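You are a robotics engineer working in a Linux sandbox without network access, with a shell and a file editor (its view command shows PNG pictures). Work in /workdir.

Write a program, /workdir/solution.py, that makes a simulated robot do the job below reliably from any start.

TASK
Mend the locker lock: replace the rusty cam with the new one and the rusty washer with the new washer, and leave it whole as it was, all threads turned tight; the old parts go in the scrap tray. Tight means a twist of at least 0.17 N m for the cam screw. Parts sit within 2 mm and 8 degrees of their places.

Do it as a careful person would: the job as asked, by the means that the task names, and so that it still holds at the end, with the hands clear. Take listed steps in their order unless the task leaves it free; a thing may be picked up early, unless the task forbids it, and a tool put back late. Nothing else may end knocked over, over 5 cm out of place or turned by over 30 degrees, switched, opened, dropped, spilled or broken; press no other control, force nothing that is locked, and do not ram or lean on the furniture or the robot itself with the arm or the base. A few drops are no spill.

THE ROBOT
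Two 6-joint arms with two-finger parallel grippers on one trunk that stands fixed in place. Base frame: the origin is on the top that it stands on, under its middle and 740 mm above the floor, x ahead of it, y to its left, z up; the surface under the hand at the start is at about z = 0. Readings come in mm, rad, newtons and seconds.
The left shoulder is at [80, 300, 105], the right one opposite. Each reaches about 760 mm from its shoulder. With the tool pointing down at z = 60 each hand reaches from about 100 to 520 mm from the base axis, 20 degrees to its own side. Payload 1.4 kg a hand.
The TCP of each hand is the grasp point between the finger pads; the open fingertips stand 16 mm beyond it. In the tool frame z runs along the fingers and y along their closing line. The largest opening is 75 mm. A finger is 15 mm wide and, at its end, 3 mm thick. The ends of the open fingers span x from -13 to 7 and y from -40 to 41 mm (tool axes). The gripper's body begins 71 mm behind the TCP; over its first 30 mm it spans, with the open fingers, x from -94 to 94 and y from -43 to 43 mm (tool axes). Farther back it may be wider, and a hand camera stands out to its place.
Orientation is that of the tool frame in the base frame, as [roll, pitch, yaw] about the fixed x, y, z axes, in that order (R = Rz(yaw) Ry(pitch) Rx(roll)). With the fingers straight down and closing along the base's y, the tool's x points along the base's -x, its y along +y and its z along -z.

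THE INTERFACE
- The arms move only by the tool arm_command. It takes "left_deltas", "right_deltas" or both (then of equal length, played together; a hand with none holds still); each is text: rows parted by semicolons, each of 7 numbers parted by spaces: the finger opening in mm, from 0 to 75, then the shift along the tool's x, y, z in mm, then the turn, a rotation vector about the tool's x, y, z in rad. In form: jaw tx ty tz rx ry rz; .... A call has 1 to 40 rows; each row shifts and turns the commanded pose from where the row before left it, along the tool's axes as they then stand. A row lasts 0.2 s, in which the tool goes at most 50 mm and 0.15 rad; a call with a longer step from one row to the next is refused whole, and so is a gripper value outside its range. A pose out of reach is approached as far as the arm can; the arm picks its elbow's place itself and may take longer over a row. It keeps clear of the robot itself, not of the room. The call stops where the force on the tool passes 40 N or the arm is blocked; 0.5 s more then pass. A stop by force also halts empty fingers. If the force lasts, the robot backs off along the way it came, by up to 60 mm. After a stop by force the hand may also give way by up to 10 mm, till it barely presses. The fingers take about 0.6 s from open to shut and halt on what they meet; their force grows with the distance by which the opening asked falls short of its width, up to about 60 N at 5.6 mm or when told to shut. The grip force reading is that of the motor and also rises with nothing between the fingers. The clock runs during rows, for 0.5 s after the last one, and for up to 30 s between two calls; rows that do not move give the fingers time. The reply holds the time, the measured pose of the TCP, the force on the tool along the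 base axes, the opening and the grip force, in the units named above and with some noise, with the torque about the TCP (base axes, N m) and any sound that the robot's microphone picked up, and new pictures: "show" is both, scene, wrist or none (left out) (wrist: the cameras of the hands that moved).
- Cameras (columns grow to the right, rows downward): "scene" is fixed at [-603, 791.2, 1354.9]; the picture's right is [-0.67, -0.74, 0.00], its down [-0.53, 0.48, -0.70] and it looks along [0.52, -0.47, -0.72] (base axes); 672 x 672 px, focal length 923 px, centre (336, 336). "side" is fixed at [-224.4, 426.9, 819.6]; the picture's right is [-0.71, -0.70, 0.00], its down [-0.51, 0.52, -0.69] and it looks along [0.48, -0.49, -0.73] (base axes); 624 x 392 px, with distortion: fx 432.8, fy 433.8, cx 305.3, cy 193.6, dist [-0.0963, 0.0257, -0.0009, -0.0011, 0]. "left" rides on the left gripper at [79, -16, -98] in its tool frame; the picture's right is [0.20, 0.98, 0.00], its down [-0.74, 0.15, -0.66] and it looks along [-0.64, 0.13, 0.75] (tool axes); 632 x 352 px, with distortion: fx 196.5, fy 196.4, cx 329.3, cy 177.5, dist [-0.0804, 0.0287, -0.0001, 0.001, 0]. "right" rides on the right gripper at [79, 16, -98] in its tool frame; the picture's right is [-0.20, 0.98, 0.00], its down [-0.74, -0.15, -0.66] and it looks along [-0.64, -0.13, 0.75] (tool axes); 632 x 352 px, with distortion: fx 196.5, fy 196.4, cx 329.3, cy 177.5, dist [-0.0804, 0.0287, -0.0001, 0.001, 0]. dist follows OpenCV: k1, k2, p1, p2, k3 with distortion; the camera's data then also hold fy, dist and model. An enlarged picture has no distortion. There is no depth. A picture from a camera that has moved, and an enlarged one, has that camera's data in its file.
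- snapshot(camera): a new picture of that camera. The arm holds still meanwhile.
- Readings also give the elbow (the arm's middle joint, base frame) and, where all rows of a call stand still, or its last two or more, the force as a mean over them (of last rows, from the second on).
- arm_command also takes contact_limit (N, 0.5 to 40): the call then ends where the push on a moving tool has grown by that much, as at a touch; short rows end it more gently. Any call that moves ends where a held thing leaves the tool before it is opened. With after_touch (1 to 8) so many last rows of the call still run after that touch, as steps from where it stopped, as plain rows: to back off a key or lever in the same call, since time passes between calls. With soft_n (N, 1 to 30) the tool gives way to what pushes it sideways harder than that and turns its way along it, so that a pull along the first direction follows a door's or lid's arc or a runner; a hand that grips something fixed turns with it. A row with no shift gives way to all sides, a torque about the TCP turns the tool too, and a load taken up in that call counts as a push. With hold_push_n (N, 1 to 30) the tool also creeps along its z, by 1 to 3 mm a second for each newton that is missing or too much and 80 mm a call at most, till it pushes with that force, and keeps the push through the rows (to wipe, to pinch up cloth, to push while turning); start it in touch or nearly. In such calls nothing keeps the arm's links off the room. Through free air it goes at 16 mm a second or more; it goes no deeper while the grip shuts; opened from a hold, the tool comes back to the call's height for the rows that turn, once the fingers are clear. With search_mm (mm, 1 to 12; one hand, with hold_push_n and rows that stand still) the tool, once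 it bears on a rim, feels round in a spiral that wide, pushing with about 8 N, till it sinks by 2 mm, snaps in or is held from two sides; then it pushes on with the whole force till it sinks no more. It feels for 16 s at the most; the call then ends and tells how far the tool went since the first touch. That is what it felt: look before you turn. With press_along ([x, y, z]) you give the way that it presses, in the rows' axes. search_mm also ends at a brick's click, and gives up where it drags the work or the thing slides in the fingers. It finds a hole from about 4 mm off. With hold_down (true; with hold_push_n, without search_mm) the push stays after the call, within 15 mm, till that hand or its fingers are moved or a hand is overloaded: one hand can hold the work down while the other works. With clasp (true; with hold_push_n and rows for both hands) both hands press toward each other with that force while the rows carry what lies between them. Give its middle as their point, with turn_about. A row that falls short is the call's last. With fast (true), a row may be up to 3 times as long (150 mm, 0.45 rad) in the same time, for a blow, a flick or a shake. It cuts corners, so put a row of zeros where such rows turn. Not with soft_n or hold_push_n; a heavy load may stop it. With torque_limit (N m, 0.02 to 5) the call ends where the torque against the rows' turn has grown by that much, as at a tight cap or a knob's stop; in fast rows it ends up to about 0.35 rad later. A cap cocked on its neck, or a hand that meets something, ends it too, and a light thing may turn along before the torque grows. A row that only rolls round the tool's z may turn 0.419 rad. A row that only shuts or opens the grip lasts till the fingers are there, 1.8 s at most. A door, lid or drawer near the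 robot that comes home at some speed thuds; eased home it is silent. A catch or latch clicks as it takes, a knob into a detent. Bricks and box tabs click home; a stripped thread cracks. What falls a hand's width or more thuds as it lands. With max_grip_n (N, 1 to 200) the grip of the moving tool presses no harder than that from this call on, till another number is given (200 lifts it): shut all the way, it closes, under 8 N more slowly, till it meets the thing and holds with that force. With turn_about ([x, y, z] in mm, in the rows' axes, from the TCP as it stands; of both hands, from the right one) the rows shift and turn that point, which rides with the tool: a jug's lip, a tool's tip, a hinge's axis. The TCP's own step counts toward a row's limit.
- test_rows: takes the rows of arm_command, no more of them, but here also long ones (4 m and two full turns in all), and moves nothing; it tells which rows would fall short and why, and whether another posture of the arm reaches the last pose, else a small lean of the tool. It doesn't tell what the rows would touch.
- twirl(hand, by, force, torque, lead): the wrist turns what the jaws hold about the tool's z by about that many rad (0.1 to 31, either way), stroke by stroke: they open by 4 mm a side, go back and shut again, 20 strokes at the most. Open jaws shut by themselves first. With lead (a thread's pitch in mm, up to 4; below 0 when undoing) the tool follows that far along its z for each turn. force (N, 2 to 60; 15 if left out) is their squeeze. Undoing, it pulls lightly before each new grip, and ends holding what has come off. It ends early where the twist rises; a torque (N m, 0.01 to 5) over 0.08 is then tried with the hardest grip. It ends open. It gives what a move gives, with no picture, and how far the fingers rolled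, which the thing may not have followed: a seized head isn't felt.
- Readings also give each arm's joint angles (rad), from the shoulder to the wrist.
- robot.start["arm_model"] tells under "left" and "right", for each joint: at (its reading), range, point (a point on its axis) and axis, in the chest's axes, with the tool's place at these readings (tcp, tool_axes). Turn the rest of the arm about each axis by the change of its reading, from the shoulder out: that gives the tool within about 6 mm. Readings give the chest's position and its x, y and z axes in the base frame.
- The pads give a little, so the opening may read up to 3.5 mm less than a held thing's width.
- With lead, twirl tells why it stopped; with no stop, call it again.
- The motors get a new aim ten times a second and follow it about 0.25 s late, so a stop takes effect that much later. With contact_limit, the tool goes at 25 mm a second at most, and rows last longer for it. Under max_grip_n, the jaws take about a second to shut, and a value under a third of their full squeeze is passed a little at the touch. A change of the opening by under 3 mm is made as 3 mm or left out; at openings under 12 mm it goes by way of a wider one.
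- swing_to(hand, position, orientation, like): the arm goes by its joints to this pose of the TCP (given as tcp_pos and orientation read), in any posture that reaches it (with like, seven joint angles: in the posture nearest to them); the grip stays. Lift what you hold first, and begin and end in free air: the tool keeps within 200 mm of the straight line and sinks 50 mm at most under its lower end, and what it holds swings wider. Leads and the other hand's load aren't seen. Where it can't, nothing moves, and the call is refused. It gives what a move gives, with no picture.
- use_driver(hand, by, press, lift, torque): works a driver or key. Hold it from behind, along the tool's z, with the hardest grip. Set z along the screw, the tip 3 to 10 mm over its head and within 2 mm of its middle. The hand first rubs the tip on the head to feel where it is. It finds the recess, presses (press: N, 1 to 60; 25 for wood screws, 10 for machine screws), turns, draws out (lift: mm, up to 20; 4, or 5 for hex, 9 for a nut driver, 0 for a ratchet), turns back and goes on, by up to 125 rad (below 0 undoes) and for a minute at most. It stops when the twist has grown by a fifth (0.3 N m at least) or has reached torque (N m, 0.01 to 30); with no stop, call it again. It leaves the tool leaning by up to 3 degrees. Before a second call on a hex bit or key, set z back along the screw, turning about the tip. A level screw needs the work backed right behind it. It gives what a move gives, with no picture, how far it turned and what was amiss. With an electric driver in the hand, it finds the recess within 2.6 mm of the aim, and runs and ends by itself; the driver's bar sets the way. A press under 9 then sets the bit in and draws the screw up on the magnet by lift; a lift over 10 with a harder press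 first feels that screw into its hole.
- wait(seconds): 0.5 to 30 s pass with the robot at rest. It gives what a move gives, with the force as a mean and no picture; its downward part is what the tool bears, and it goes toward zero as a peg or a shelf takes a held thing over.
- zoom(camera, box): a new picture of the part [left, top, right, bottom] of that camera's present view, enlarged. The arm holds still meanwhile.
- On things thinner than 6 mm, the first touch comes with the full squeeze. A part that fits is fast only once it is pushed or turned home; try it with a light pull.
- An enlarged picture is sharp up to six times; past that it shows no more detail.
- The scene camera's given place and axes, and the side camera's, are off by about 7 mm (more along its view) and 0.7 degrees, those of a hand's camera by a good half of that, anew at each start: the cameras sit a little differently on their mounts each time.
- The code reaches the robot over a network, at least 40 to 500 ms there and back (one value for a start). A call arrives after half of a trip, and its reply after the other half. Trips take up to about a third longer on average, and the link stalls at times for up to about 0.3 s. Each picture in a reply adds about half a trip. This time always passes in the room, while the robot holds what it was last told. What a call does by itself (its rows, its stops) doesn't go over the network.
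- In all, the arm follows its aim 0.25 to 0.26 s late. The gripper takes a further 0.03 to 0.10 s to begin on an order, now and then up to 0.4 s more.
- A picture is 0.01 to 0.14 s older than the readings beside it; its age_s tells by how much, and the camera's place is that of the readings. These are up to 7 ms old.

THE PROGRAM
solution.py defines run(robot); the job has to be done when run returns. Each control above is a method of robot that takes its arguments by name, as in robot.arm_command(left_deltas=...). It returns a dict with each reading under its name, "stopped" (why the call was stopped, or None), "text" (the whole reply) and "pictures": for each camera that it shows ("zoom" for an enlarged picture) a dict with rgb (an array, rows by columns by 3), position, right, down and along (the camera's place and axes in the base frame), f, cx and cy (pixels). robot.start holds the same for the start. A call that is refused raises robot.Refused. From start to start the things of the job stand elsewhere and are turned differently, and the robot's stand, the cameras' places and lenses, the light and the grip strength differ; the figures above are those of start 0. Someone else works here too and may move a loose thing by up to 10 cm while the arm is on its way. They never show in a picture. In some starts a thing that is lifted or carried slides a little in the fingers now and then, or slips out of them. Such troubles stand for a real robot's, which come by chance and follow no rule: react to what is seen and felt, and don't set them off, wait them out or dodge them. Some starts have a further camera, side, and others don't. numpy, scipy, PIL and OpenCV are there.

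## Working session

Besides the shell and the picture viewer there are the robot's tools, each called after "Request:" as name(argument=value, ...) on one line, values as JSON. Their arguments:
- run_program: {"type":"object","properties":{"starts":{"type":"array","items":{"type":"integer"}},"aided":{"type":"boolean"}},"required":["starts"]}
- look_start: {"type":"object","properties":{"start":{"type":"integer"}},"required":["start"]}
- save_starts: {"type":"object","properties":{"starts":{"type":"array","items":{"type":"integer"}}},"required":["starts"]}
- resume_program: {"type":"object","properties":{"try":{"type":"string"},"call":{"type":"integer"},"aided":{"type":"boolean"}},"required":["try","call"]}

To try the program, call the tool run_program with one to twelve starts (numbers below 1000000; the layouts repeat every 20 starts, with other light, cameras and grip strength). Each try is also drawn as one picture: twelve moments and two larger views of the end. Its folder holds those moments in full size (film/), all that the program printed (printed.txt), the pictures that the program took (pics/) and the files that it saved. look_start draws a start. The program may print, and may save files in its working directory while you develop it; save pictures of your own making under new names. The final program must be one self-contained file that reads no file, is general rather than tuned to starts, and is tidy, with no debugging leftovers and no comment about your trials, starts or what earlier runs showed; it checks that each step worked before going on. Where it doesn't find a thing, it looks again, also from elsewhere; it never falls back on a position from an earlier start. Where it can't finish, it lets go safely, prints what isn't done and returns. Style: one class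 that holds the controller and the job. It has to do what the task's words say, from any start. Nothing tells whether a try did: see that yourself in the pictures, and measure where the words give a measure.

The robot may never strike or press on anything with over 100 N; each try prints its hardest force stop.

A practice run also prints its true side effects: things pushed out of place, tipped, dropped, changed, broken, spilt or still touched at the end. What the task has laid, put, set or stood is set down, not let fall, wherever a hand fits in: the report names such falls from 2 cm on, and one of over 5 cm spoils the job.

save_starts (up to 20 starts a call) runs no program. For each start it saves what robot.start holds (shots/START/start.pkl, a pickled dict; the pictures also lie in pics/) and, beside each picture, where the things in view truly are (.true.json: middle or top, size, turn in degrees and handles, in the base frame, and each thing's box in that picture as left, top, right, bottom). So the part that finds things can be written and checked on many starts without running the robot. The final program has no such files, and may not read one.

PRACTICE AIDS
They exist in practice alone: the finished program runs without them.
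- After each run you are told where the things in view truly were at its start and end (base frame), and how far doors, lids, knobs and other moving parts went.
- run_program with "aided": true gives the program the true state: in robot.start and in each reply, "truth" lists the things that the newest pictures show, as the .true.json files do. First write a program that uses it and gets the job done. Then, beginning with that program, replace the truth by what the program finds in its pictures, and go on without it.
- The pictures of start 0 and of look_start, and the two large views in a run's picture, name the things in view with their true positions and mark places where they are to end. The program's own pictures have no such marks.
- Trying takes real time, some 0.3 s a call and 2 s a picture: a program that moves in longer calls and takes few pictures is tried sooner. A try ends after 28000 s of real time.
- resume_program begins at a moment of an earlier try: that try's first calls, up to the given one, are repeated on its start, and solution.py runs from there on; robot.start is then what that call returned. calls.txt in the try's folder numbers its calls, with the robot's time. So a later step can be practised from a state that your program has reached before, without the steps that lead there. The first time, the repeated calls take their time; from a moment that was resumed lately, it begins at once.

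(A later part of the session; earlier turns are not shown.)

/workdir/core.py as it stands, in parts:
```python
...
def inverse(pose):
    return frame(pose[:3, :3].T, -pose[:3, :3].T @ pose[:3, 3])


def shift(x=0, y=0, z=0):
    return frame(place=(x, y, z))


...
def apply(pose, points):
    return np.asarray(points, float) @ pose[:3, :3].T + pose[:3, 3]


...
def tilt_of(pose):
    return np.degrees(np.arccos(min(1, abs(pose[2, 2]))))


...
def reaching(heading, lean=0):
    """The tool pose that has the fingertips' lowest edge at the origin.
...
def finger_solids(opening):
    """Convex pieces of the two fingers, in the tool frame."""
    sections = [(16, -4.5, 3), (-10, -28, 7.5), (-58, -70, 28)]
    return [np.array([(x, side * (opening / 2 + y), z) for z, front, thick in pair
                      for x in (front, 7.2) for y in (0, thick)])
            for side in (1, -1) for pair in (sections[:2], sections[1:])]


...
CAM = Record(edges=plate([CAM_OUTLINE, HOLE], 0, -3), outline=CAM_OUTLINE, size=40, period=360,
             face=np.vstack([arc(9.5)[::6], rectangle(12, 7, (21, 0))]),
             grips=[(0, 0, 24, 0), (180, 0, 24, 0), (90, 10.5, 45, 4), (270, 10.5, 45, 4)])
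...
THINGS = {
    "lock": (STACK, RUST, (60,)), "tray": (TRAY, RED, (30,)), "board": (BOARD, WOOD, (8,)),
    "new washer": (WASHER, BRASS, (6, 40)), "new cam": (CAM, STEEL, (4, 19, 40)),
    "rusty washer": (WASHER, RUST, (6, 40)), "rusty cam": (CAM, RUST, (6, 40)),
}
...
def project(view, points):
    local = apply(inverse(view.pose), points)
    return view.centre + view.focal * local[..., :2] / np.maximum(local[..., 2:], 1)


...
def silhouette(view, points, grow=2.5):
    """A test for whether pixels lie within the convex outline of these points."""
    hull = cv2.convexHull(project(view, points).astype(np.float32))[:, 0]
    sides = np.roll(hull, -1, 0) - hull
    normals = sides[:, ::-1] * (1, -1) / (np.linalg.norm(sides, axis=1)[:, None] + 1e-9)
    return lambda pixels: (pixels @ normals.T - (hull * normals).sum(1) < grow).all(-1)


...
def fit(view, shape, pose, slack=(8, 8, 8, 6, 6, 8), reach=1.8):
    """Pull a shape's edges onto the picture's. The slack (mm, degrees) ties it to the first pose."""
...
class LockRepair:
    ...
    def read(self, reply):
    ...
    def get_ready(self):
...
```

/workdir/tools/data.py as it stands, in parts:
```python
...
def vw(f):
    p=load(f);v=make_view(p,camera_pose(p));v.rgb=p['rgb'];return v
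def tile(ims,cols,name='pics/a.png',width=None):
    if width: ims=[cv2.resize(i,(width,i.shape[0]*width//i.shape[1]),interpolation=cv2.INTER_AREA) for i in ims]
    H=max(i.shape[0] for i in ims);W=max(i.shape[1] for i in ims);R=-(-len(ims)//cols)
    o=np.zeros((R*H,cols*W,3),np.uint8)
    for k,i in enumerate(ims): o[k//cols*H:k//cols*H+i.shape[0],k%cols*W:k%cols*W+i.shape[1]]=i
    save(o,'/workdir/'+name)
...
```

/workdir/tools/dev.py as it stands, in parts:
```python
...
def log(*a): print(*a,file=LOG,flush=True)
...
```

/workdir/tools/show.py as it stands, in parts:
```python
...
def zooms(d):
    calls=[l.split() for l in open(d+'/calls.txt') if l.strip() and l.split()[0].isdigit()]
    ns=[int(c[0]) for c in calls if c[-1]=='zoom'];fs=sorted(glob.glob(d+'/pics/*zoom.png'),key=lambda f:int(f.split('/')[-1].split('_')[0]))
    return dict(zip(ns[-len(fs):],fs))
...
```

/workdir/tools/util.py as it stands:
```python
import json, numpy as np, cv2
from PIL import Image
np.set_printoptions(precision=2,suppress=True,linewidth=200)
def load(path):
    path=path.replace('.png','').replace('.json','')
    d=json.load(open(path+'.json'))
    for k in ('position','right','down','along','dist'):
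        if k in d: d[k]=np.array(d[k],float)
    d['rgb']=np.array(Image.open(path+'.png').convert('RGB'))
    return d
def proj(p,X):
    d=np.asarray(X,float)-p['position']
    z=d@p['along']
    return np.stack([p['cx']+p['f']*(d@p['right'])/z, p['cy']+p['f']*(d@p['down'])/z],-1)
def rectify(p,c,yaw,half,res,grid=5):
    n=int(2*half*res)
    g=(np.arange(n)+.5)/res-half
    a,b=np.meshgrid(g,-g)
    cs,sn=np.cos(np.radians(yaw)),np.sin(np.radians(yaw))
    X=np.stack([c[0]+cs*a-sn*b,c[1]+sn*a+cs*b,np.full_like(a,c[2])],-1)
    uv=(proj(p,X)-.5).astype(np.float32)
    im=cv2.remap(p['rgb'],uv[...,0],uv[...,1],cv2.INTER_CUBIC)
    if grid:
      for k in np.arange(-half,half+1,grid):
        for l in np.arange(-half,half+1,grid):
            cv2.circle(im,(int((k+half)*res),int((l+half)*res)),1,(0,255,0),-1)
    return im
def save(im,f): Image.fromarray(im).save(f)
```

View /workdir/pics/a.png

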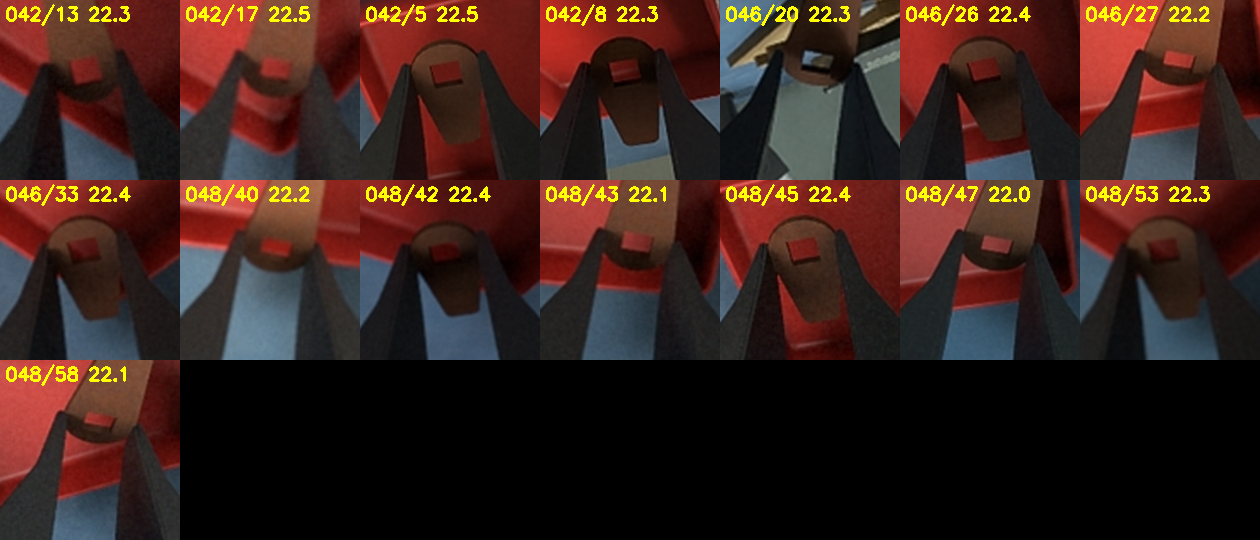

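```bash
cd /workdir; python3 - <<'E'
import sys,re; sys.path[:0]=['/workdir','/workdir/tools']
from data import *; from show import zooms
np.set_printoptions(precision=1,suppress=True,linewidth=200)
for d in sorted(glob.glob('/workdir/runs/04[68]_start*')):
  L=open(d+'/log.txt').read();FF=pickle.load(open(d+'/fits.pkl','rb'))[0];Z=zooms(d)
  for m in re.finditer(r"(\d+) pick \['(.*)', '(.*)'\] -> True w ([\d.]+) ([\d.]+)",L):
    n=int(m[1]);pl=re.findall(r"plan (left|right) "+m[3]+r" \([058],\) cost ([\d.]+) h(\d+) l(\d+)",L[:m.start()])[-1]
    k=int(pl[0]=='right');h=pickle.load(open(d+'/get_ready.pkl','rb'))['hands'][k]
    F=[x for x in FF if x[0]>n][0];tool=F[2]@inverse(h.mount);S=THINGS[m[3]][0];w=float(m[4+k])
    if 'new' in m[3] and F[1] in('WASHER','CAM'): P=F[3];sc=1
    else:
        v=vw(Z[F[0]]);v.pose=F[2];v.screens=[silhouette(v,apply(tool,s),4) for s in finger_solids(w)]
        g=shift(10.5*(int(pl[2])%180==90 and S is CAM),0,-2.5)@reaching(int(pl[2]),int(pl[3]))
        f=max((fit(v,S,tool@inverse(g)@shift(z=z),slack=(3,3,3,6,6,6),reach=1.5) for z in(-1.5,0,1.5)),key=lambda f:f.score);P=f.pose;sc=f.score
    c=apply(inverse(P)@tool,[(x,y,16) for x in(7,-4.2) for y in(w/2,-w/2)])
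    print(d[-6:],m[3].ljust(12),pl[0][0],'h',pl[2].rjust(3),'l',pl[3].rjust(2),'w',w,'corner z',c[:,2],'lean %.0f'%tilt_of(inverse(P)@tool),'x0 %.1f'%(inverse(tool)@P)[0,3],round(sc,2))
E
```

```text
tart20 rusty cam    l h 180 l 15 w 22.3 corner z [-1.9 -1.   0.8  1.7] lean 14 x0 4.4 0.87
tart26 rusty cam    r h   0 l  0 w 22.4 corner z [-2.4 -2.7 -2.4 -2.7] lean 1 x0 2.2 0.87
tart26 rusty washer r h 270 l  0 w 30.4 corner z [-3.4 -2.8 -3.5 -2.9] lean 1 x0 1.9 0.79
tart26 new washer   r h  60 l 10 w 30.4 corner z [-0.3 -0.9 -2.4 -2.9] lean 10 x0 1.0 1
tart26 new cam      r h   0 l  0 w 22.4 corner z [-2.7 -3.2 -2.7 -3.2] lean 1 x0 2.1 1
tart27 rusty cam    l h 180 l 15 w 22.2 corner z [-2.7 -2.4  0.2  0.5] lean 15 x0 5.4 0.84
tart27 rusty washer l h 180 l 15 w 30.3 corner z [-2.6 -2.8  0.1 -0. ] lean 14 x0 4.9 0.84
tart33 rusty cam    r h   0 l  0 w 22.4 corner z [-3.8 -4.4 -3.5 -4. ] lean 2 x0 3.2 0.92
tart33 rusty washer r h 270 l  5 w 30.4 corner z [-5.5 -5.  -4.5 -4. ] lean 5 x0 3.3 0.76
tart40 rusty cam    l h 180 l 15 w 22.2 corner z [-4.4 -4.  -1.6 -1.2] lean 15 x0 3.2 0.81
tart40 rusty washer l h 180 l 15 w 30.4 corner z [-2.  -0.8  0.6  1.9] lean 14 x0 2.4 0.7
tart40 new washer   l h 270 l 15 w 30.1 corner z [-2.6 -1.8  0.   0.8] lean 14 x0 3.1 1
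tart40 new cam      l h 180 l 15 w 22.4 corner z [-2.5 -2.4  0.2  0.4] lean 14 x0 3.7 1
tart42 rusty cam    r h   0 l  5 w 22.4 corner z [-2.8 -2.7 -1.8 -1.7] lean 5 x0 1.1 0.86
tart42 rusty washer r h 315 l  5 w 30.4 corner z [-4.2 -5.  -3.3 -4. ] lean 5 x0 2.1 0.75
tart42 new washer   r h   0 l  5 w 30.4 corner z [-2.  -2.1 -1.2 -1.2] lean 4 x0 0.8 1
tart42 new cam      r h   0 l  5 w 22.4 corner z [-2.9 -3.3 -2.1 -2.5] lean 4 x0 1.8 1
tart43 rusty cam    l h 180 l 10 w 22.1 corner z [-4.1 -3.2 -2.  -1.1] lean 11 x0 4.7 0.84
tart43 rusty cam    l h 180 l  0 w 22.6 corner z [-3.6 -2.9 -3.3 -2.7] lean 2 x0 1.8 0.87
tart43 rusty washer l h 180 l 10 w 30.4 corner z [-3.3 -2.7 -1.4 -0.9] lean 10 x0 4.9 0.83
tart43 new washer   l h 270 l 10 w 30.1 corner z [-0.6 -0.9  1.8  1.6] lean 13 x0 1.9 1
tart43 new cam      l h 270 l  5 w 43.5 corner z [-2.4 -3.2 -1.5 -2.3] lean 4 x0 2.7 1
tart45 rusty cam    r h   0 l  0 w 22.4 corner z [-3.  -3.  -3.1 -3. ] lean 0 x0 2.6 0.94
tart45 rusty washer r h 270 l  0 w 30.4 corner z [-2.9 -2.9 -3.1 -3.1] lean 1 x0 3.6 0.83
tart45 new washer   r h  90 l  0 w 30.4 corner z [-1.6 -2.4 -1.8 -2.5] lean 2 x0 0.8 1
tart45 new cam      r h   0 l  0 w 22.4 corner z [-2.3 -2.9 -2.5 -3. ] lean 2 x0 0.7 1
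tart47 rusty cam    l h 180 l 15 w 22.0 corner z [-3.  -2.6 -0.1  0.2] lean 15 x0 2.8 0.84
tart47 rusty washer l h 180 l 10 w 30.2 corner z [-2.3 -2.8 -0.6 -1.1] lean 9 x0 1.0 0.82
tart53 rusty cam    r h   0 l  0 w 22.3 corner z [-4.5 -4.3 -4.2 -4. ] lean 2 x0 3.3 0.89
tart53 rusty washer r h 270 l  5 w 30.5 corner z [-4.7 -4.6 -3.9 -3.7] lean 4 x0 2.5 0.8
tart53 new washer   r h  15 l 10 w 30.5 corner z [-0.7 -0.3 -1.8 -1.4] lean 6 x0 0.6 1
tart53 new cam      r h   0 l  0 w 22.3 corner z [-2.9 -2.7 -3.2 -3. ] lean 2 x0 1.7 1
tart58 rusty cam    l h 180 l 20 w 22.1 corner z [-2.4 -2.4  1.3  1.3] lean 19 x0 5.1 0.9
tart58 rusty washer l h 240 l 20 w 30.2 corner z [-2.7 -3.2  0.9  0.5] lean 19 x0 4.5 0.81
tart58 new washer   r h  45 l  0 w 30.5 corner z [-3.4 -2.7 -4.2 -3.6] lean 4 x0 1.7 1
tart58 new cam      r h   0 l  0 w 22.4 corner z [-2.9 -2.2 -2.6 -1.9] lean 2 x0 0.7 1
```

```bash
cd /workdir; awk '$1>=140 && $1<=162' runs/048_start53/log.txt | grep -v tip | cut -c1-130 | head -12; python3 - <<'E'
import sys; sys.path[:0]=['/workdir','/workdir/tools']
from data import *; from show import zooms
ims=[]
for run,n in [('048_start53',k) for k in (388,390,392,408,410,412)]+[('048_start58',k) for k in (507,509,511)]:
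    d='/workdir/runs/'+run;Z=zooms(d);n=min(Z,key=lambda k:abs(k-n));FF=[x for x in pickle.load(open(d+'/fits.pkl','rb'))[0] if x[0]==n]
    v=vw(Z[n]);v.pose=FF[0][2];im=v.rgb.copy()
    for F in FF:
      for px,py in project(v,F[4]): cv2.circle(im,(int(px),int(py)),1,(0,255,0),-1)
    cv2.putText(im,f'{run[-2:]}/{n}',(5,25),0,.9,(255,255,0),2);ims.append(im)
tile(ims,3,width=420)
E
awk '$1>=504 && $1<=556' runs/048_start58/log.txt | cut -c1-130
```

```text
142   fit BOARD OK 0.82 0.69 [ 177.38 -157.43    5.12] yaw 54.9 [ 3.7 -0.1]
144   fit LOOSE_SCREW OK 0.65 0.34 [ 208.75 -176.53   45.39] yaw 146.1 [4.2 0.1]
144   fit BLOCK OK 0.69 0.71 [ 207.88 -177.3    17.42] yaw 54.7 [ 4.1 -0.6]
146   fit LOOSE_SCREW OK 0.63 0.34 [ 208.78 -176.23   36.92] yaw 146.1 [ 3.2 -1.6]
146   fit BLOCK OK 0.63 0.68 [ 208.7  -177.59   17.71] yaw 54.6 [ 4.2 -0.6]
149   trim True 3 [ 0.7 -1.7 -6.2] -> [ 0.6  -0.27  0.81] [-0.2 -0.  -0.6]
150   fit BLOCK OK 0.55 0.54 [ 208.84 -177.23   17.28] yaw 54.5 [ 4.2 -0.3]
151   trim True 1 [ 0.5 -1.1 -1.4] -> [0.46 2.42 1.36] [ 0.4 -0.6 -0.1]
152   fit BLOCK NO 0.37 0.38 [ 208.4  -176.79   17.25] yaw 54.7 [ 4.  -0.3]
153   trim True 1 [0.3 0.9 1.4] -> [-0.19  1.16 -0.83] [-0.2 -0.1 -0.5]
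154   fit BLOCK NO 0.41 0.41 [ 208.28 -176.52   17.07] yaw 54.7 [ 4.  -0.4]
155   trim True 1 [-0.4 -0.2 -1.5] -> [0.01 1.91 0.44] [ 0.3 -0.7 -0.7]
504 let_go ['right', 36] ->  w 42.0 36.4 t 694.1
504 seat ['right'] -> True w 42.0 36.4 t 694.1
504 MARK fit_new_new_cam 694.1
506   fit BOARD OK 0.80 0.56 [191.68   2.79   9.53] yaw 58.4 [ 2.6 -0.2]
508   fit BLOCK OK 0.80 0.54 [221.9  -14.15  21.93] yaw 58.2 [ 2.7 -0.4]
508   fit SCREW OK 0.55 0.62 [221.12 -14.23  21.95] yaw 58.2 [ 2.7 -0.4]
508   screw height -0.02 []
510   fit BLOCK OK 0.81 0.52 [222.35 -14.62  22.11] yaw 58.2 [ 2.7 -0.4]
510   fit SCREW OK 0.55 0.61 [221.66 -14.68  22.1 ] yaw 58.2 [ 2.7 -0.4]
510   screw height -0.04 []
513   trim True 3 [  0.4  -0.1 -20.1] -> [-0.19 -0.83  0.44] [-0.1  3.2 -0.2]
515 pinch_head ['.', np.float64(30.23)] -> False w 42.0 24.1 t 708.9
517   fit BOARD OK 0.80 0.56 [191.24   3.91  10.36] yaw 58.6 [ 2.7 -0.5]
519   fit BLOCK OK 0.81 0.54 [221.46 -15.08  22.13] yaw 58.4 [ 2.8 -0.3]
519   fit SCREW OK 0.57 0.62 [221.86 -15.06  22.08] yaw 58.4 [ 2.8 -0.3]
519   screw height -0.03 []
521   fit BLOCK OK 0.81 0.52 [221.48 -15.04  22.2 ] yaw 58.4 [ 2.8 -0.3]
521   fit SCREW OK 0.57 0.62 [221.88 -14.99  22.18] yaw 58.4 [ 2.8 -0.3]
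521   screw height -0.0 []
533   trim True 12 [ -0.4   2.4 -19.6] -> [0.48 0.51 0.61] [-1.1  3.5 -0.2]
535 pinch_head ['.', np.float64(30.68)] -> False w 42.0 23.5 t 734.2
537   fit BOARD OK 0.78 0.57 [191.98   1.34   9.59] yaw 59.0 [ 2.6 -0.4]
539   fit BLOCK OK 0.80 0.54 [221.89 -16.61  22.01] yaw 58.8 [ 2.8 -0.3]
539   fit SCREW NO 0.32 0.62 [221.37 -15.93  22.04] yaw 58.8 [ 2.8 -0.3]
539   screw height 0 []
541   fit BOARD OK 0.81 0.57 [191.95   1.67   9.95] yaw 59.0 [ 2.6 -0.5]
543   fit BLOCK OK 0.79 0.54 [222.09 -16.51  21.71] yaw 58.8 [ 2.7 -0.4]
543   fit SCREW NO 0.30 0.61 [222.54 -15.65  21.69] yaw 58.8 [ 2.7 -0.4]
543   screw height 0 []
545   fit BOARD OK 0.81 0.56 [192.07   1.59  10.11] yaw 59.0 [ 2.5 -0.5]
547   fit BLOCK OK 0.78 0.54 [222.1  -16.07  22.33] yaw 58.8 [ 2.7 -0.5]
547   fit SCREW OK 0.42 0.62 [221.86 -14.71  22.39] yaw 58.8 [ 2.7 -0.5]
547   screw height 0.04 []
549   fit BLOCK OK 0.81 0.53 [222.41 -16.4   22.21] yaw 58.8 [ 2.7 -0.4]
549   fit SCREW OK 0.56 0.61 [222.08 -14.85  22.25] yaw 58.8 [ 2.7 -0.4]
549   screw height 0.01 []
553   trim True 4 [ -1.2   1.4 -20.3] -> [0.19 0.9  0.4 ] [-0.1  2.6 -0.1]
554 pinch_head ['.', np.float64(30.54)] -> True w 42.0 9.5 t 756.9
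555 MARK unpark_screw 758.7
```

View /workdir/pics/a.png

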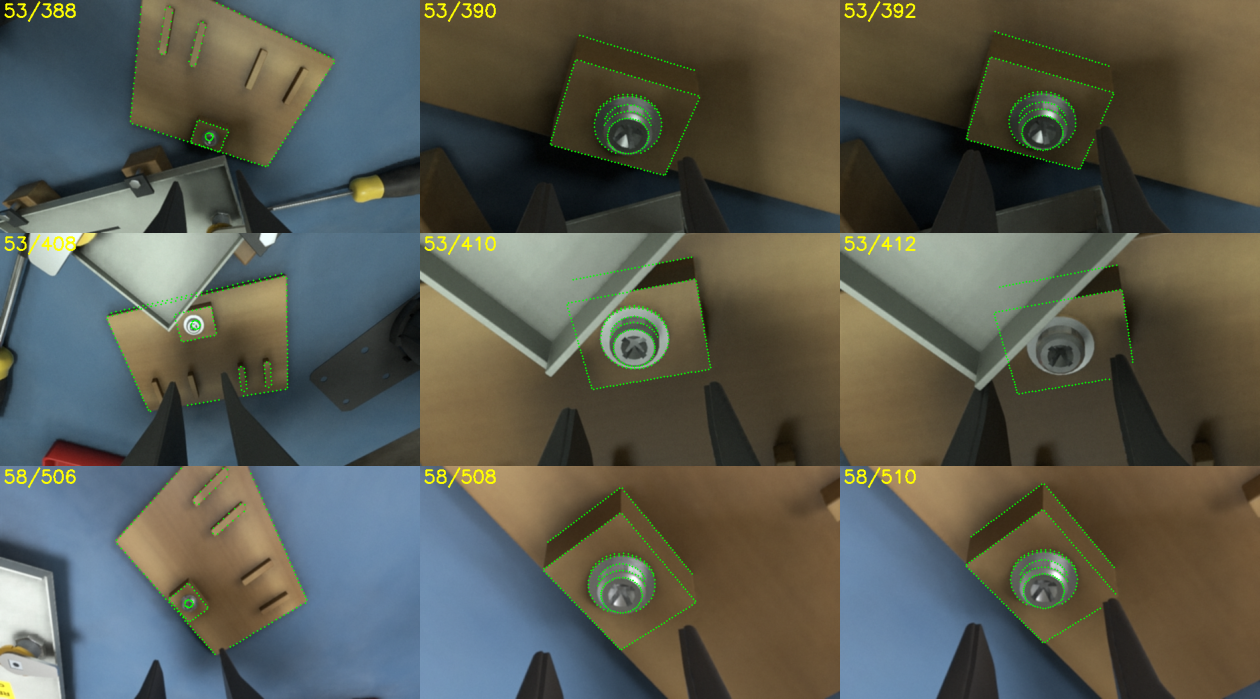

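```bash
cd /workdir; grep "WASHER" runs/048_start47/log.txt | head -5 | cut -c1-120; awk '$1>=185 && $1<=445' runs/048_start47/log.txt | grep -v "  tip\|BLOCK\|trim True 1" | cut -c1-130; python3 - <<'E'
import sys; sys.path[:0]=['/workdir','/workdir/tools']
from data import *; from show import zooms
ims=[];d='/workdir/runs/048_start47';Z=zooms(d);A=pickle.load(open(d+'/fits.pkl','rb'))[0]
for n in sorted({x[0] for x in A if x[1]=='WASHER' and x[0]>185})[:9]:
    F=[x for x in A if x[0]==n][-1]
    v=vw(Z[n]);v.pose=F[2];im=v.rgb.copy()
    for px,py in project(v,F[4]): cv2.circle(im,(int(px),int(py)),1,(0,255,0),-1)
    cv2.putText(im,f'{n}',(5,25),0,.9,(255,255,0),2);ims.append(im)
tile(ims,3,width=420)
E
```

```text
15   fit WASHER NO 0.35 0.73 [339.02  24.43  19.02] yaw 82.4 [ 1.6 -5. ]
15   fit WASHER NO 0.35 0.68 [330.18  14.95  27.19] yaw 98.9 [ -5.  -28.5]
16   fit WASHER NO 0.33 0.73 [341.2   26.29  16.96] yaw 81.9 [ 2.1 -4.9]
16   fit WASHER NO 0.33 0.67 [351.2   37.12   4.35] yaw 110.1 [ -8.6 -25.4]
19   fit WASHER NO 0.34 0.73 [339.35  25.04  19.03] yaw 82.7 [ 1.7 -5.5]
185   fit TRAY OK 0.86 0.45 [299.89 295.64  30.  ] yaw 121.9 [-0. -0.]
185 find ['left', 'tray'] ->  w 42.4 9.1 t 398.7
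185 in_tray ['rusty washer'] -> True w 42.4 9.1 t 398.7
185 MARK scrap_rusty_washer 398.7
186   plan left new washer (15, False) cost 20.4 h150 l44 open 46
186   plan left new washer (15,) cost 120.4 h150 l44 open 46
187   plan right new washer (15, False) cost 17.7 h120 l44 open 46
187   plan right new washer (15,) cost 117.7 h120 l44 open 46
189   fit WASHER NO 0.38 0.73 [ 84.06 -15.25   4.17] yaw 119.0 [-18.7  -0. ]
189   fit WASHER NO 0.42 0.73 [ 63.06 -18.52 -18.39] yaw 53.6 [-25.8  -8.6]
189 pick ['.', 'new washer'] -> False w 60.2 9.1 t 410.8
191   fit WASHER NO 0.36 0.73 [ 72.15 -15.76  -6.34] yaw 37.1 [-15.9  -0.8]
191   fit WASHER NO 0.41 0.73 [ 56.2  -15.46 -20.9 ] yaw 87.0 [-20.7  -7.6]
199   fit WASHER NO 0.43 0.71 [102.61 -28.18   2.96] yaw 42.9 [-12.    5.7]
199   fit WASHER OK 0.91 0.69 [101.91 -28.7    3.19] yaw 45.6 [-18.1   0.5]
199 survey ['.', 'left'] ->  w 60.2 9.1 t 431.8
199 find ['left', 'new washer'] ->  w 60.2 9.1 t 431.8
202   plan left new washer (15, False) cost 19.2 h150 l44 open 46
202   plan left new washer (15,) cost 119.2 h150 l44 open 46
207   plan right new washer (15, False) cost 19.3 h105 l37 open 46
207   plan right new washer (15,) cost 119.3 h105 l37 open 46
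209   fit WASHER NO 0.45 0.72 [ 73.38 -19.63  -4.85] yaw 109.4 [-21.   -0.1]
209   fit WASHER NO 0.39 0.73 [ 63.48 -21.01 -15.26] yaw 57.6 [-27.1  -5.6]
209 pick ['.', 'new washer'] -> False w 60.2 9.1 t 445.7
211   fit WASHER NO 0.37 0.73 [ 70.8  -21.3   -8.29] yaw 81.0 [-20.5   2.6]
211   fit WASHER NO 0.38 0.69 [ 67.6  -17.21 -11.32] yaw 93.3 [-22.5  -7.3]
219   fit WASHER NO 0.42 0.68 [102.68 -27.43   2.98] yaw 49.0 [-12.3   4. ]
219   fit WASHER OK 0.91 0.69 [101.72 -28.4    3.33] yaw 45.5 [-18.1   0.5]
219 survey ['.', 'left'] ->  w 60.2 9.1 t 466.3
219 find ['left', 'new washer'] ->  w 60.2 9.1 t 466.3
222   plan left new washer (15, False) cost 19.1 h150 l44 open 46
222   plan left new washer (15,) cost 119.1 h150 l44 open 46
228   plan right new washer (15, False) cost 21.1 h120 l44 open 46
228   plan right new washer (15,) cost 121.1 h120 l44 open 46
230   fit WASHER NO 0.42 0.72 [ 80.21 -16.01   0.7 ] yaw 93.0 [-21.5  -1.9]
230   fit WASHER NO 0.44 0.73 [ 60.39 -19.97 -16.86] yaw 54.4 [-22.9  -7.3]
230 pick ['.', 'new washer'] -> False w 60.2 9.1 t 481.2
232   fit WASHER NO 0.35 0.73 [ 88.11 -16.91   7.43] yaw 69.8 [-19.1  -0.4]
232   fit WASHER NO 0.40 0.73 [ 71.64 -16.76  -7.93] yaw 82.1 [-22.8  -7.5]
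240   fit WASHER NO 0.40 0.73 [102.28 -28.18   3.15] yaw 42.0 [-8.   3.1]
240   fit WASHER OK 0.92 0.69 [101.88 -28.17   3.9 ] yaw 45.7 [-18.2   0.5]
240 survey ['.', 'left'] ->  w 60.2 9.1 t 503.5
240 find ['left', 'new washer'] ->  w 60.2 9.1 t 503.5
243   plan left new washer (15, False) cost 18.9 h150 l44 open 46
243   plan left new washer (15,) cost 118.9 h150 l44 open 46
253   plan right new washer (15, False) cost 22.8 h105 l44 open 46
253   plan right new washer (15,) cost 122.8 h105 l44 open 46
255   fit WASHER NO 0.42 0.72 [ 74.45 -18.57  -4.06] yaw 92.9 [-21.2  -2. ]
255   fit WASHER NO 0.39 0.73 [ 65.29 -19.67 -12.62] yaw 58.6 [-22.9  -5.4]
255 pick ['.', 'new washer'] -> False w 60.2 9.1 t 520.8
257   fit WASHER NO 0.35 0.73 [ 59.63 -21.45 -17.48] yaw 67.2 [-17.5   4.4]
257   fit WASHER NO 0.39 0.73 [ 76.32 -16.77  -3.86] yaw 85.3 [-22.6  -7.7]
265   fit WASHER NO 0.42 0.72 [102.39 -28.22   3.09] yaw 43.6 [-9.2  4.3]
265   fit WASHER OK 0.91 0.69 [102.04 -28.05   4.07] yaw 45.6 [-18.2   0.5]
265 survey ['.', 'left'] ->  w 60.2 9.1 t 542.4
265 find ['left', 'new washer'] ->  w 60.2 9.1 t 542.4
268   plan left new washer (15, False) cost 18.8 h150 l44 open 46
268   plan left new washer (15,) cost 118.8 h150 l44 open 46
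278   plan right new washer (15, False) cost 22.9 h105 l44 open 46
278   plan right new washer (15,) cost 122.9 h105 l44 open 46
280   fit WASHER NO 0.41 0.73 [ 76.88 -17.72  -2.3 ] yaw 88.8 [-21.3  -2.9]
280   fit WASHER NO 0.42 0.73 [ 72.89 -17.92  -6.07] yaw 54.3 [-22.2  -5.6]
280 pick ['.', 'new washer'] -> False w 60.2 9.1 t 559.7
282   fit WASHER NO 0.33 0.73 [ 70.58 -17.62  -7.46] yaw 57.1 [-17.9  -2.4]
282   fit WASHER NO 0.39 0.72 [ 87.39 -17.3    9.82] yaw 83.0 [-10.3   1.6]
290   fit WASHER NO 0.38 0.73 [101.86 -28.03   3.1 ] yaw 40.5 [-7.1  1.1]
290   fit WASHER OK 0.91 0.69 [101.4  -28.19   3.69] yaw 45.6 [-18.1   0.4]
290 survey ['.', 'left'] ->  w 60.2 8.9 t 580.9
290 find ['left', 'new washer'] ->  w 60.2 8.9 t 580.9
293   plan left new washer (15, False) cost 18.9 h150 l44 open 46
293   plan left new washer (15,) cost 118.9 h150 l44 open 46
301   plan right new washer (15, False) cost 22.6 h105 l44 open 46
301   plan right new washer (15,) cost 122.6 h105 l44 open 46
303   fit WASHER NO 0.41 0.73 [ 74.73 -18.41  -3.95] yaw 57.4 [-21.3  -1.8]
303   fit WASHER NO 0.41 0.73 [ 66.36 -19.26 -11.93] yaw 57.6 [-23.6  -5.7]
303 pick ['.', 'new washer'] -> False w 60.2 8.9 t 595.0
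305   fit WASHER NO 0.34 0.73 [ 70.07 -17.4   -7.22] yaw 55.6 [-17.7  -2.8]
305   fit WASHER NO 0.44 0.69 [ 89.81 -16.92  12.62] yaw 86.9 [-11.1   0.7]
313   fit WASHER NO 0.42 0.72 [101.76 -28.02   3.05] yaw 43.5 [-9.   4.3]
313   fit WASHER OK 0.91 0.69 [101.34 -28.01   3.82] yaw 45.7 [-18.1   0.5]
313 survey ['.', 'left'] ->  w 60.2 8.9 t 615.5
313 find ['left', 'new washer'] ->  w 60.2 8.9 t 615.5
316   plan left new washer (15, False) cost 19.0 h150 l44 open 46
316   plan left new washer (15,) cost 119.0 h150 l44 open 46
322   plan right new washer (15, False) cost 20.7 h120 l44 open 46
322   plan right new washer (15,) cost 120.7 h120 l44 open 46
324   fit WASHER NO 0.40 0.73 [ 75.87 -18.6   -3.43] yaw 70.7 [-21.8  -0.6]
324   fit WASHER NO 0.43 0.73 [ 72.03 -18.42  -6.88] yaw 56.2 [-22.2  -5.1]
324 pick ['.', 'new washer'] -> False w 60.2 8.9 t 629.1
326   fit WASHER NO 0.33 0.73 [ 60.53 -21.46 -16.11] yaw 61.8 [-14.3  -0.2]
326   fit WASHER NO 0.43 0.72 [ 88.01 -17.16  10.54] yaw 84.3 [-9.3 -0.8]
334   fit WASHER NO 0.39 0.73 [101.95 -28.32   2.64] yaw 42.0 [-7.9  2.9]
334   fit WASHER OK 0.91 0.69 [101.69 -27.9    3.91] yaw 45.6 [-18.1   0.4]
334 survey ['.', 'left'] ->  w 60.2 8.9 t 649.4
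334 find ['left', 'new washer'] ->  w 60.2 8.9 t 649.4
338   fit BOARD OK 0.88 0.57 [162.11  35.42   7.18] yaw 82.8 [-0.8 -0.2]
340   fit LOOSE_SCREW OK 0.72 0.34 [187.89  19.69  35.95] yaw 51.6 [-1.9  2.7]
342   fit LOOSE_SCREW OK 0.74 0.34 [188.71  22.33  32.35] yaw 51.7 [-2.   1.4]
345   trim False 3 [4.  9.5 2.6] -> [3.36 7.81 9.7 ] [-1.1  3.8 -0.8]
348 lower_screw ['.', '.', np.float64(50.75)] -> True w 70.3 8.9 t 680.4
353   fit BOARD OK 0.91 0.56 [159.06  29.66   7.9 ] yaw 80.4 [-0.5 -0.4]
355   fit LOOSE_SCREW OK 0.75 0.35 [187.45  14.15  35.95] yaw 38.7 [2.4 3.4]
357   fit LOOSE_SCREW OK 0.74 0.36 [186.33  13.81  32.2 ] yaw 38.6 [-0.5  4.6]
360   trim False 3 [ 3.9 11.6  2.4] -> [2.77 4.47 8.18] [ 1.3  2.8 -0.5]
361 lower_screw ['.', '.', np.float64(37.9)] -> True w 70.3 8.9 t 702.3
366   fit BOARD OK 0.87 0.56 [155.23  19.92   7.51] yaw 77.8 [-0.5 -0.5]
368   fit LOOSE_SCREW OK 0.64 0.36 [182.53   2.84  35.95] yaw 53.9 [-0.7  1. ]
370   fit LOOSE_SCREW OK 0.75 0.35 [181.85   2.62  32.15] yaw 53.8 [-2.5  0.7]
373   trim True 3 [ 4.4 10.4  2.8] -> [1.31 1.95 2.58] [-2.   3.7 -0.5]
418   trim False 1 [ 5.5  1.9 -0.1] -> [ 4.72  1.68 -0.48] [-10.2  36.4  -4.9]
430   trim False 1 [ 8.8  3.7 -0.7] -> [ 6.23  2.78 -0.55] [-13.9  46.5  -3.8]
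434   trim False 1 [ 8.6  4.  -0.3] -> [ 8.26  4.1  -0.26] [-15.   50.2  -3.7]
440 SOUND right hand out of reach, approached as far as the arm can: row 1 (row 1: the arm would meet the robot's body; short by 4
441   trim True 2 [9.6 4.6 1.2] -> [8.59 4.7  0.78] [-17.1  54.   -2.4]
```

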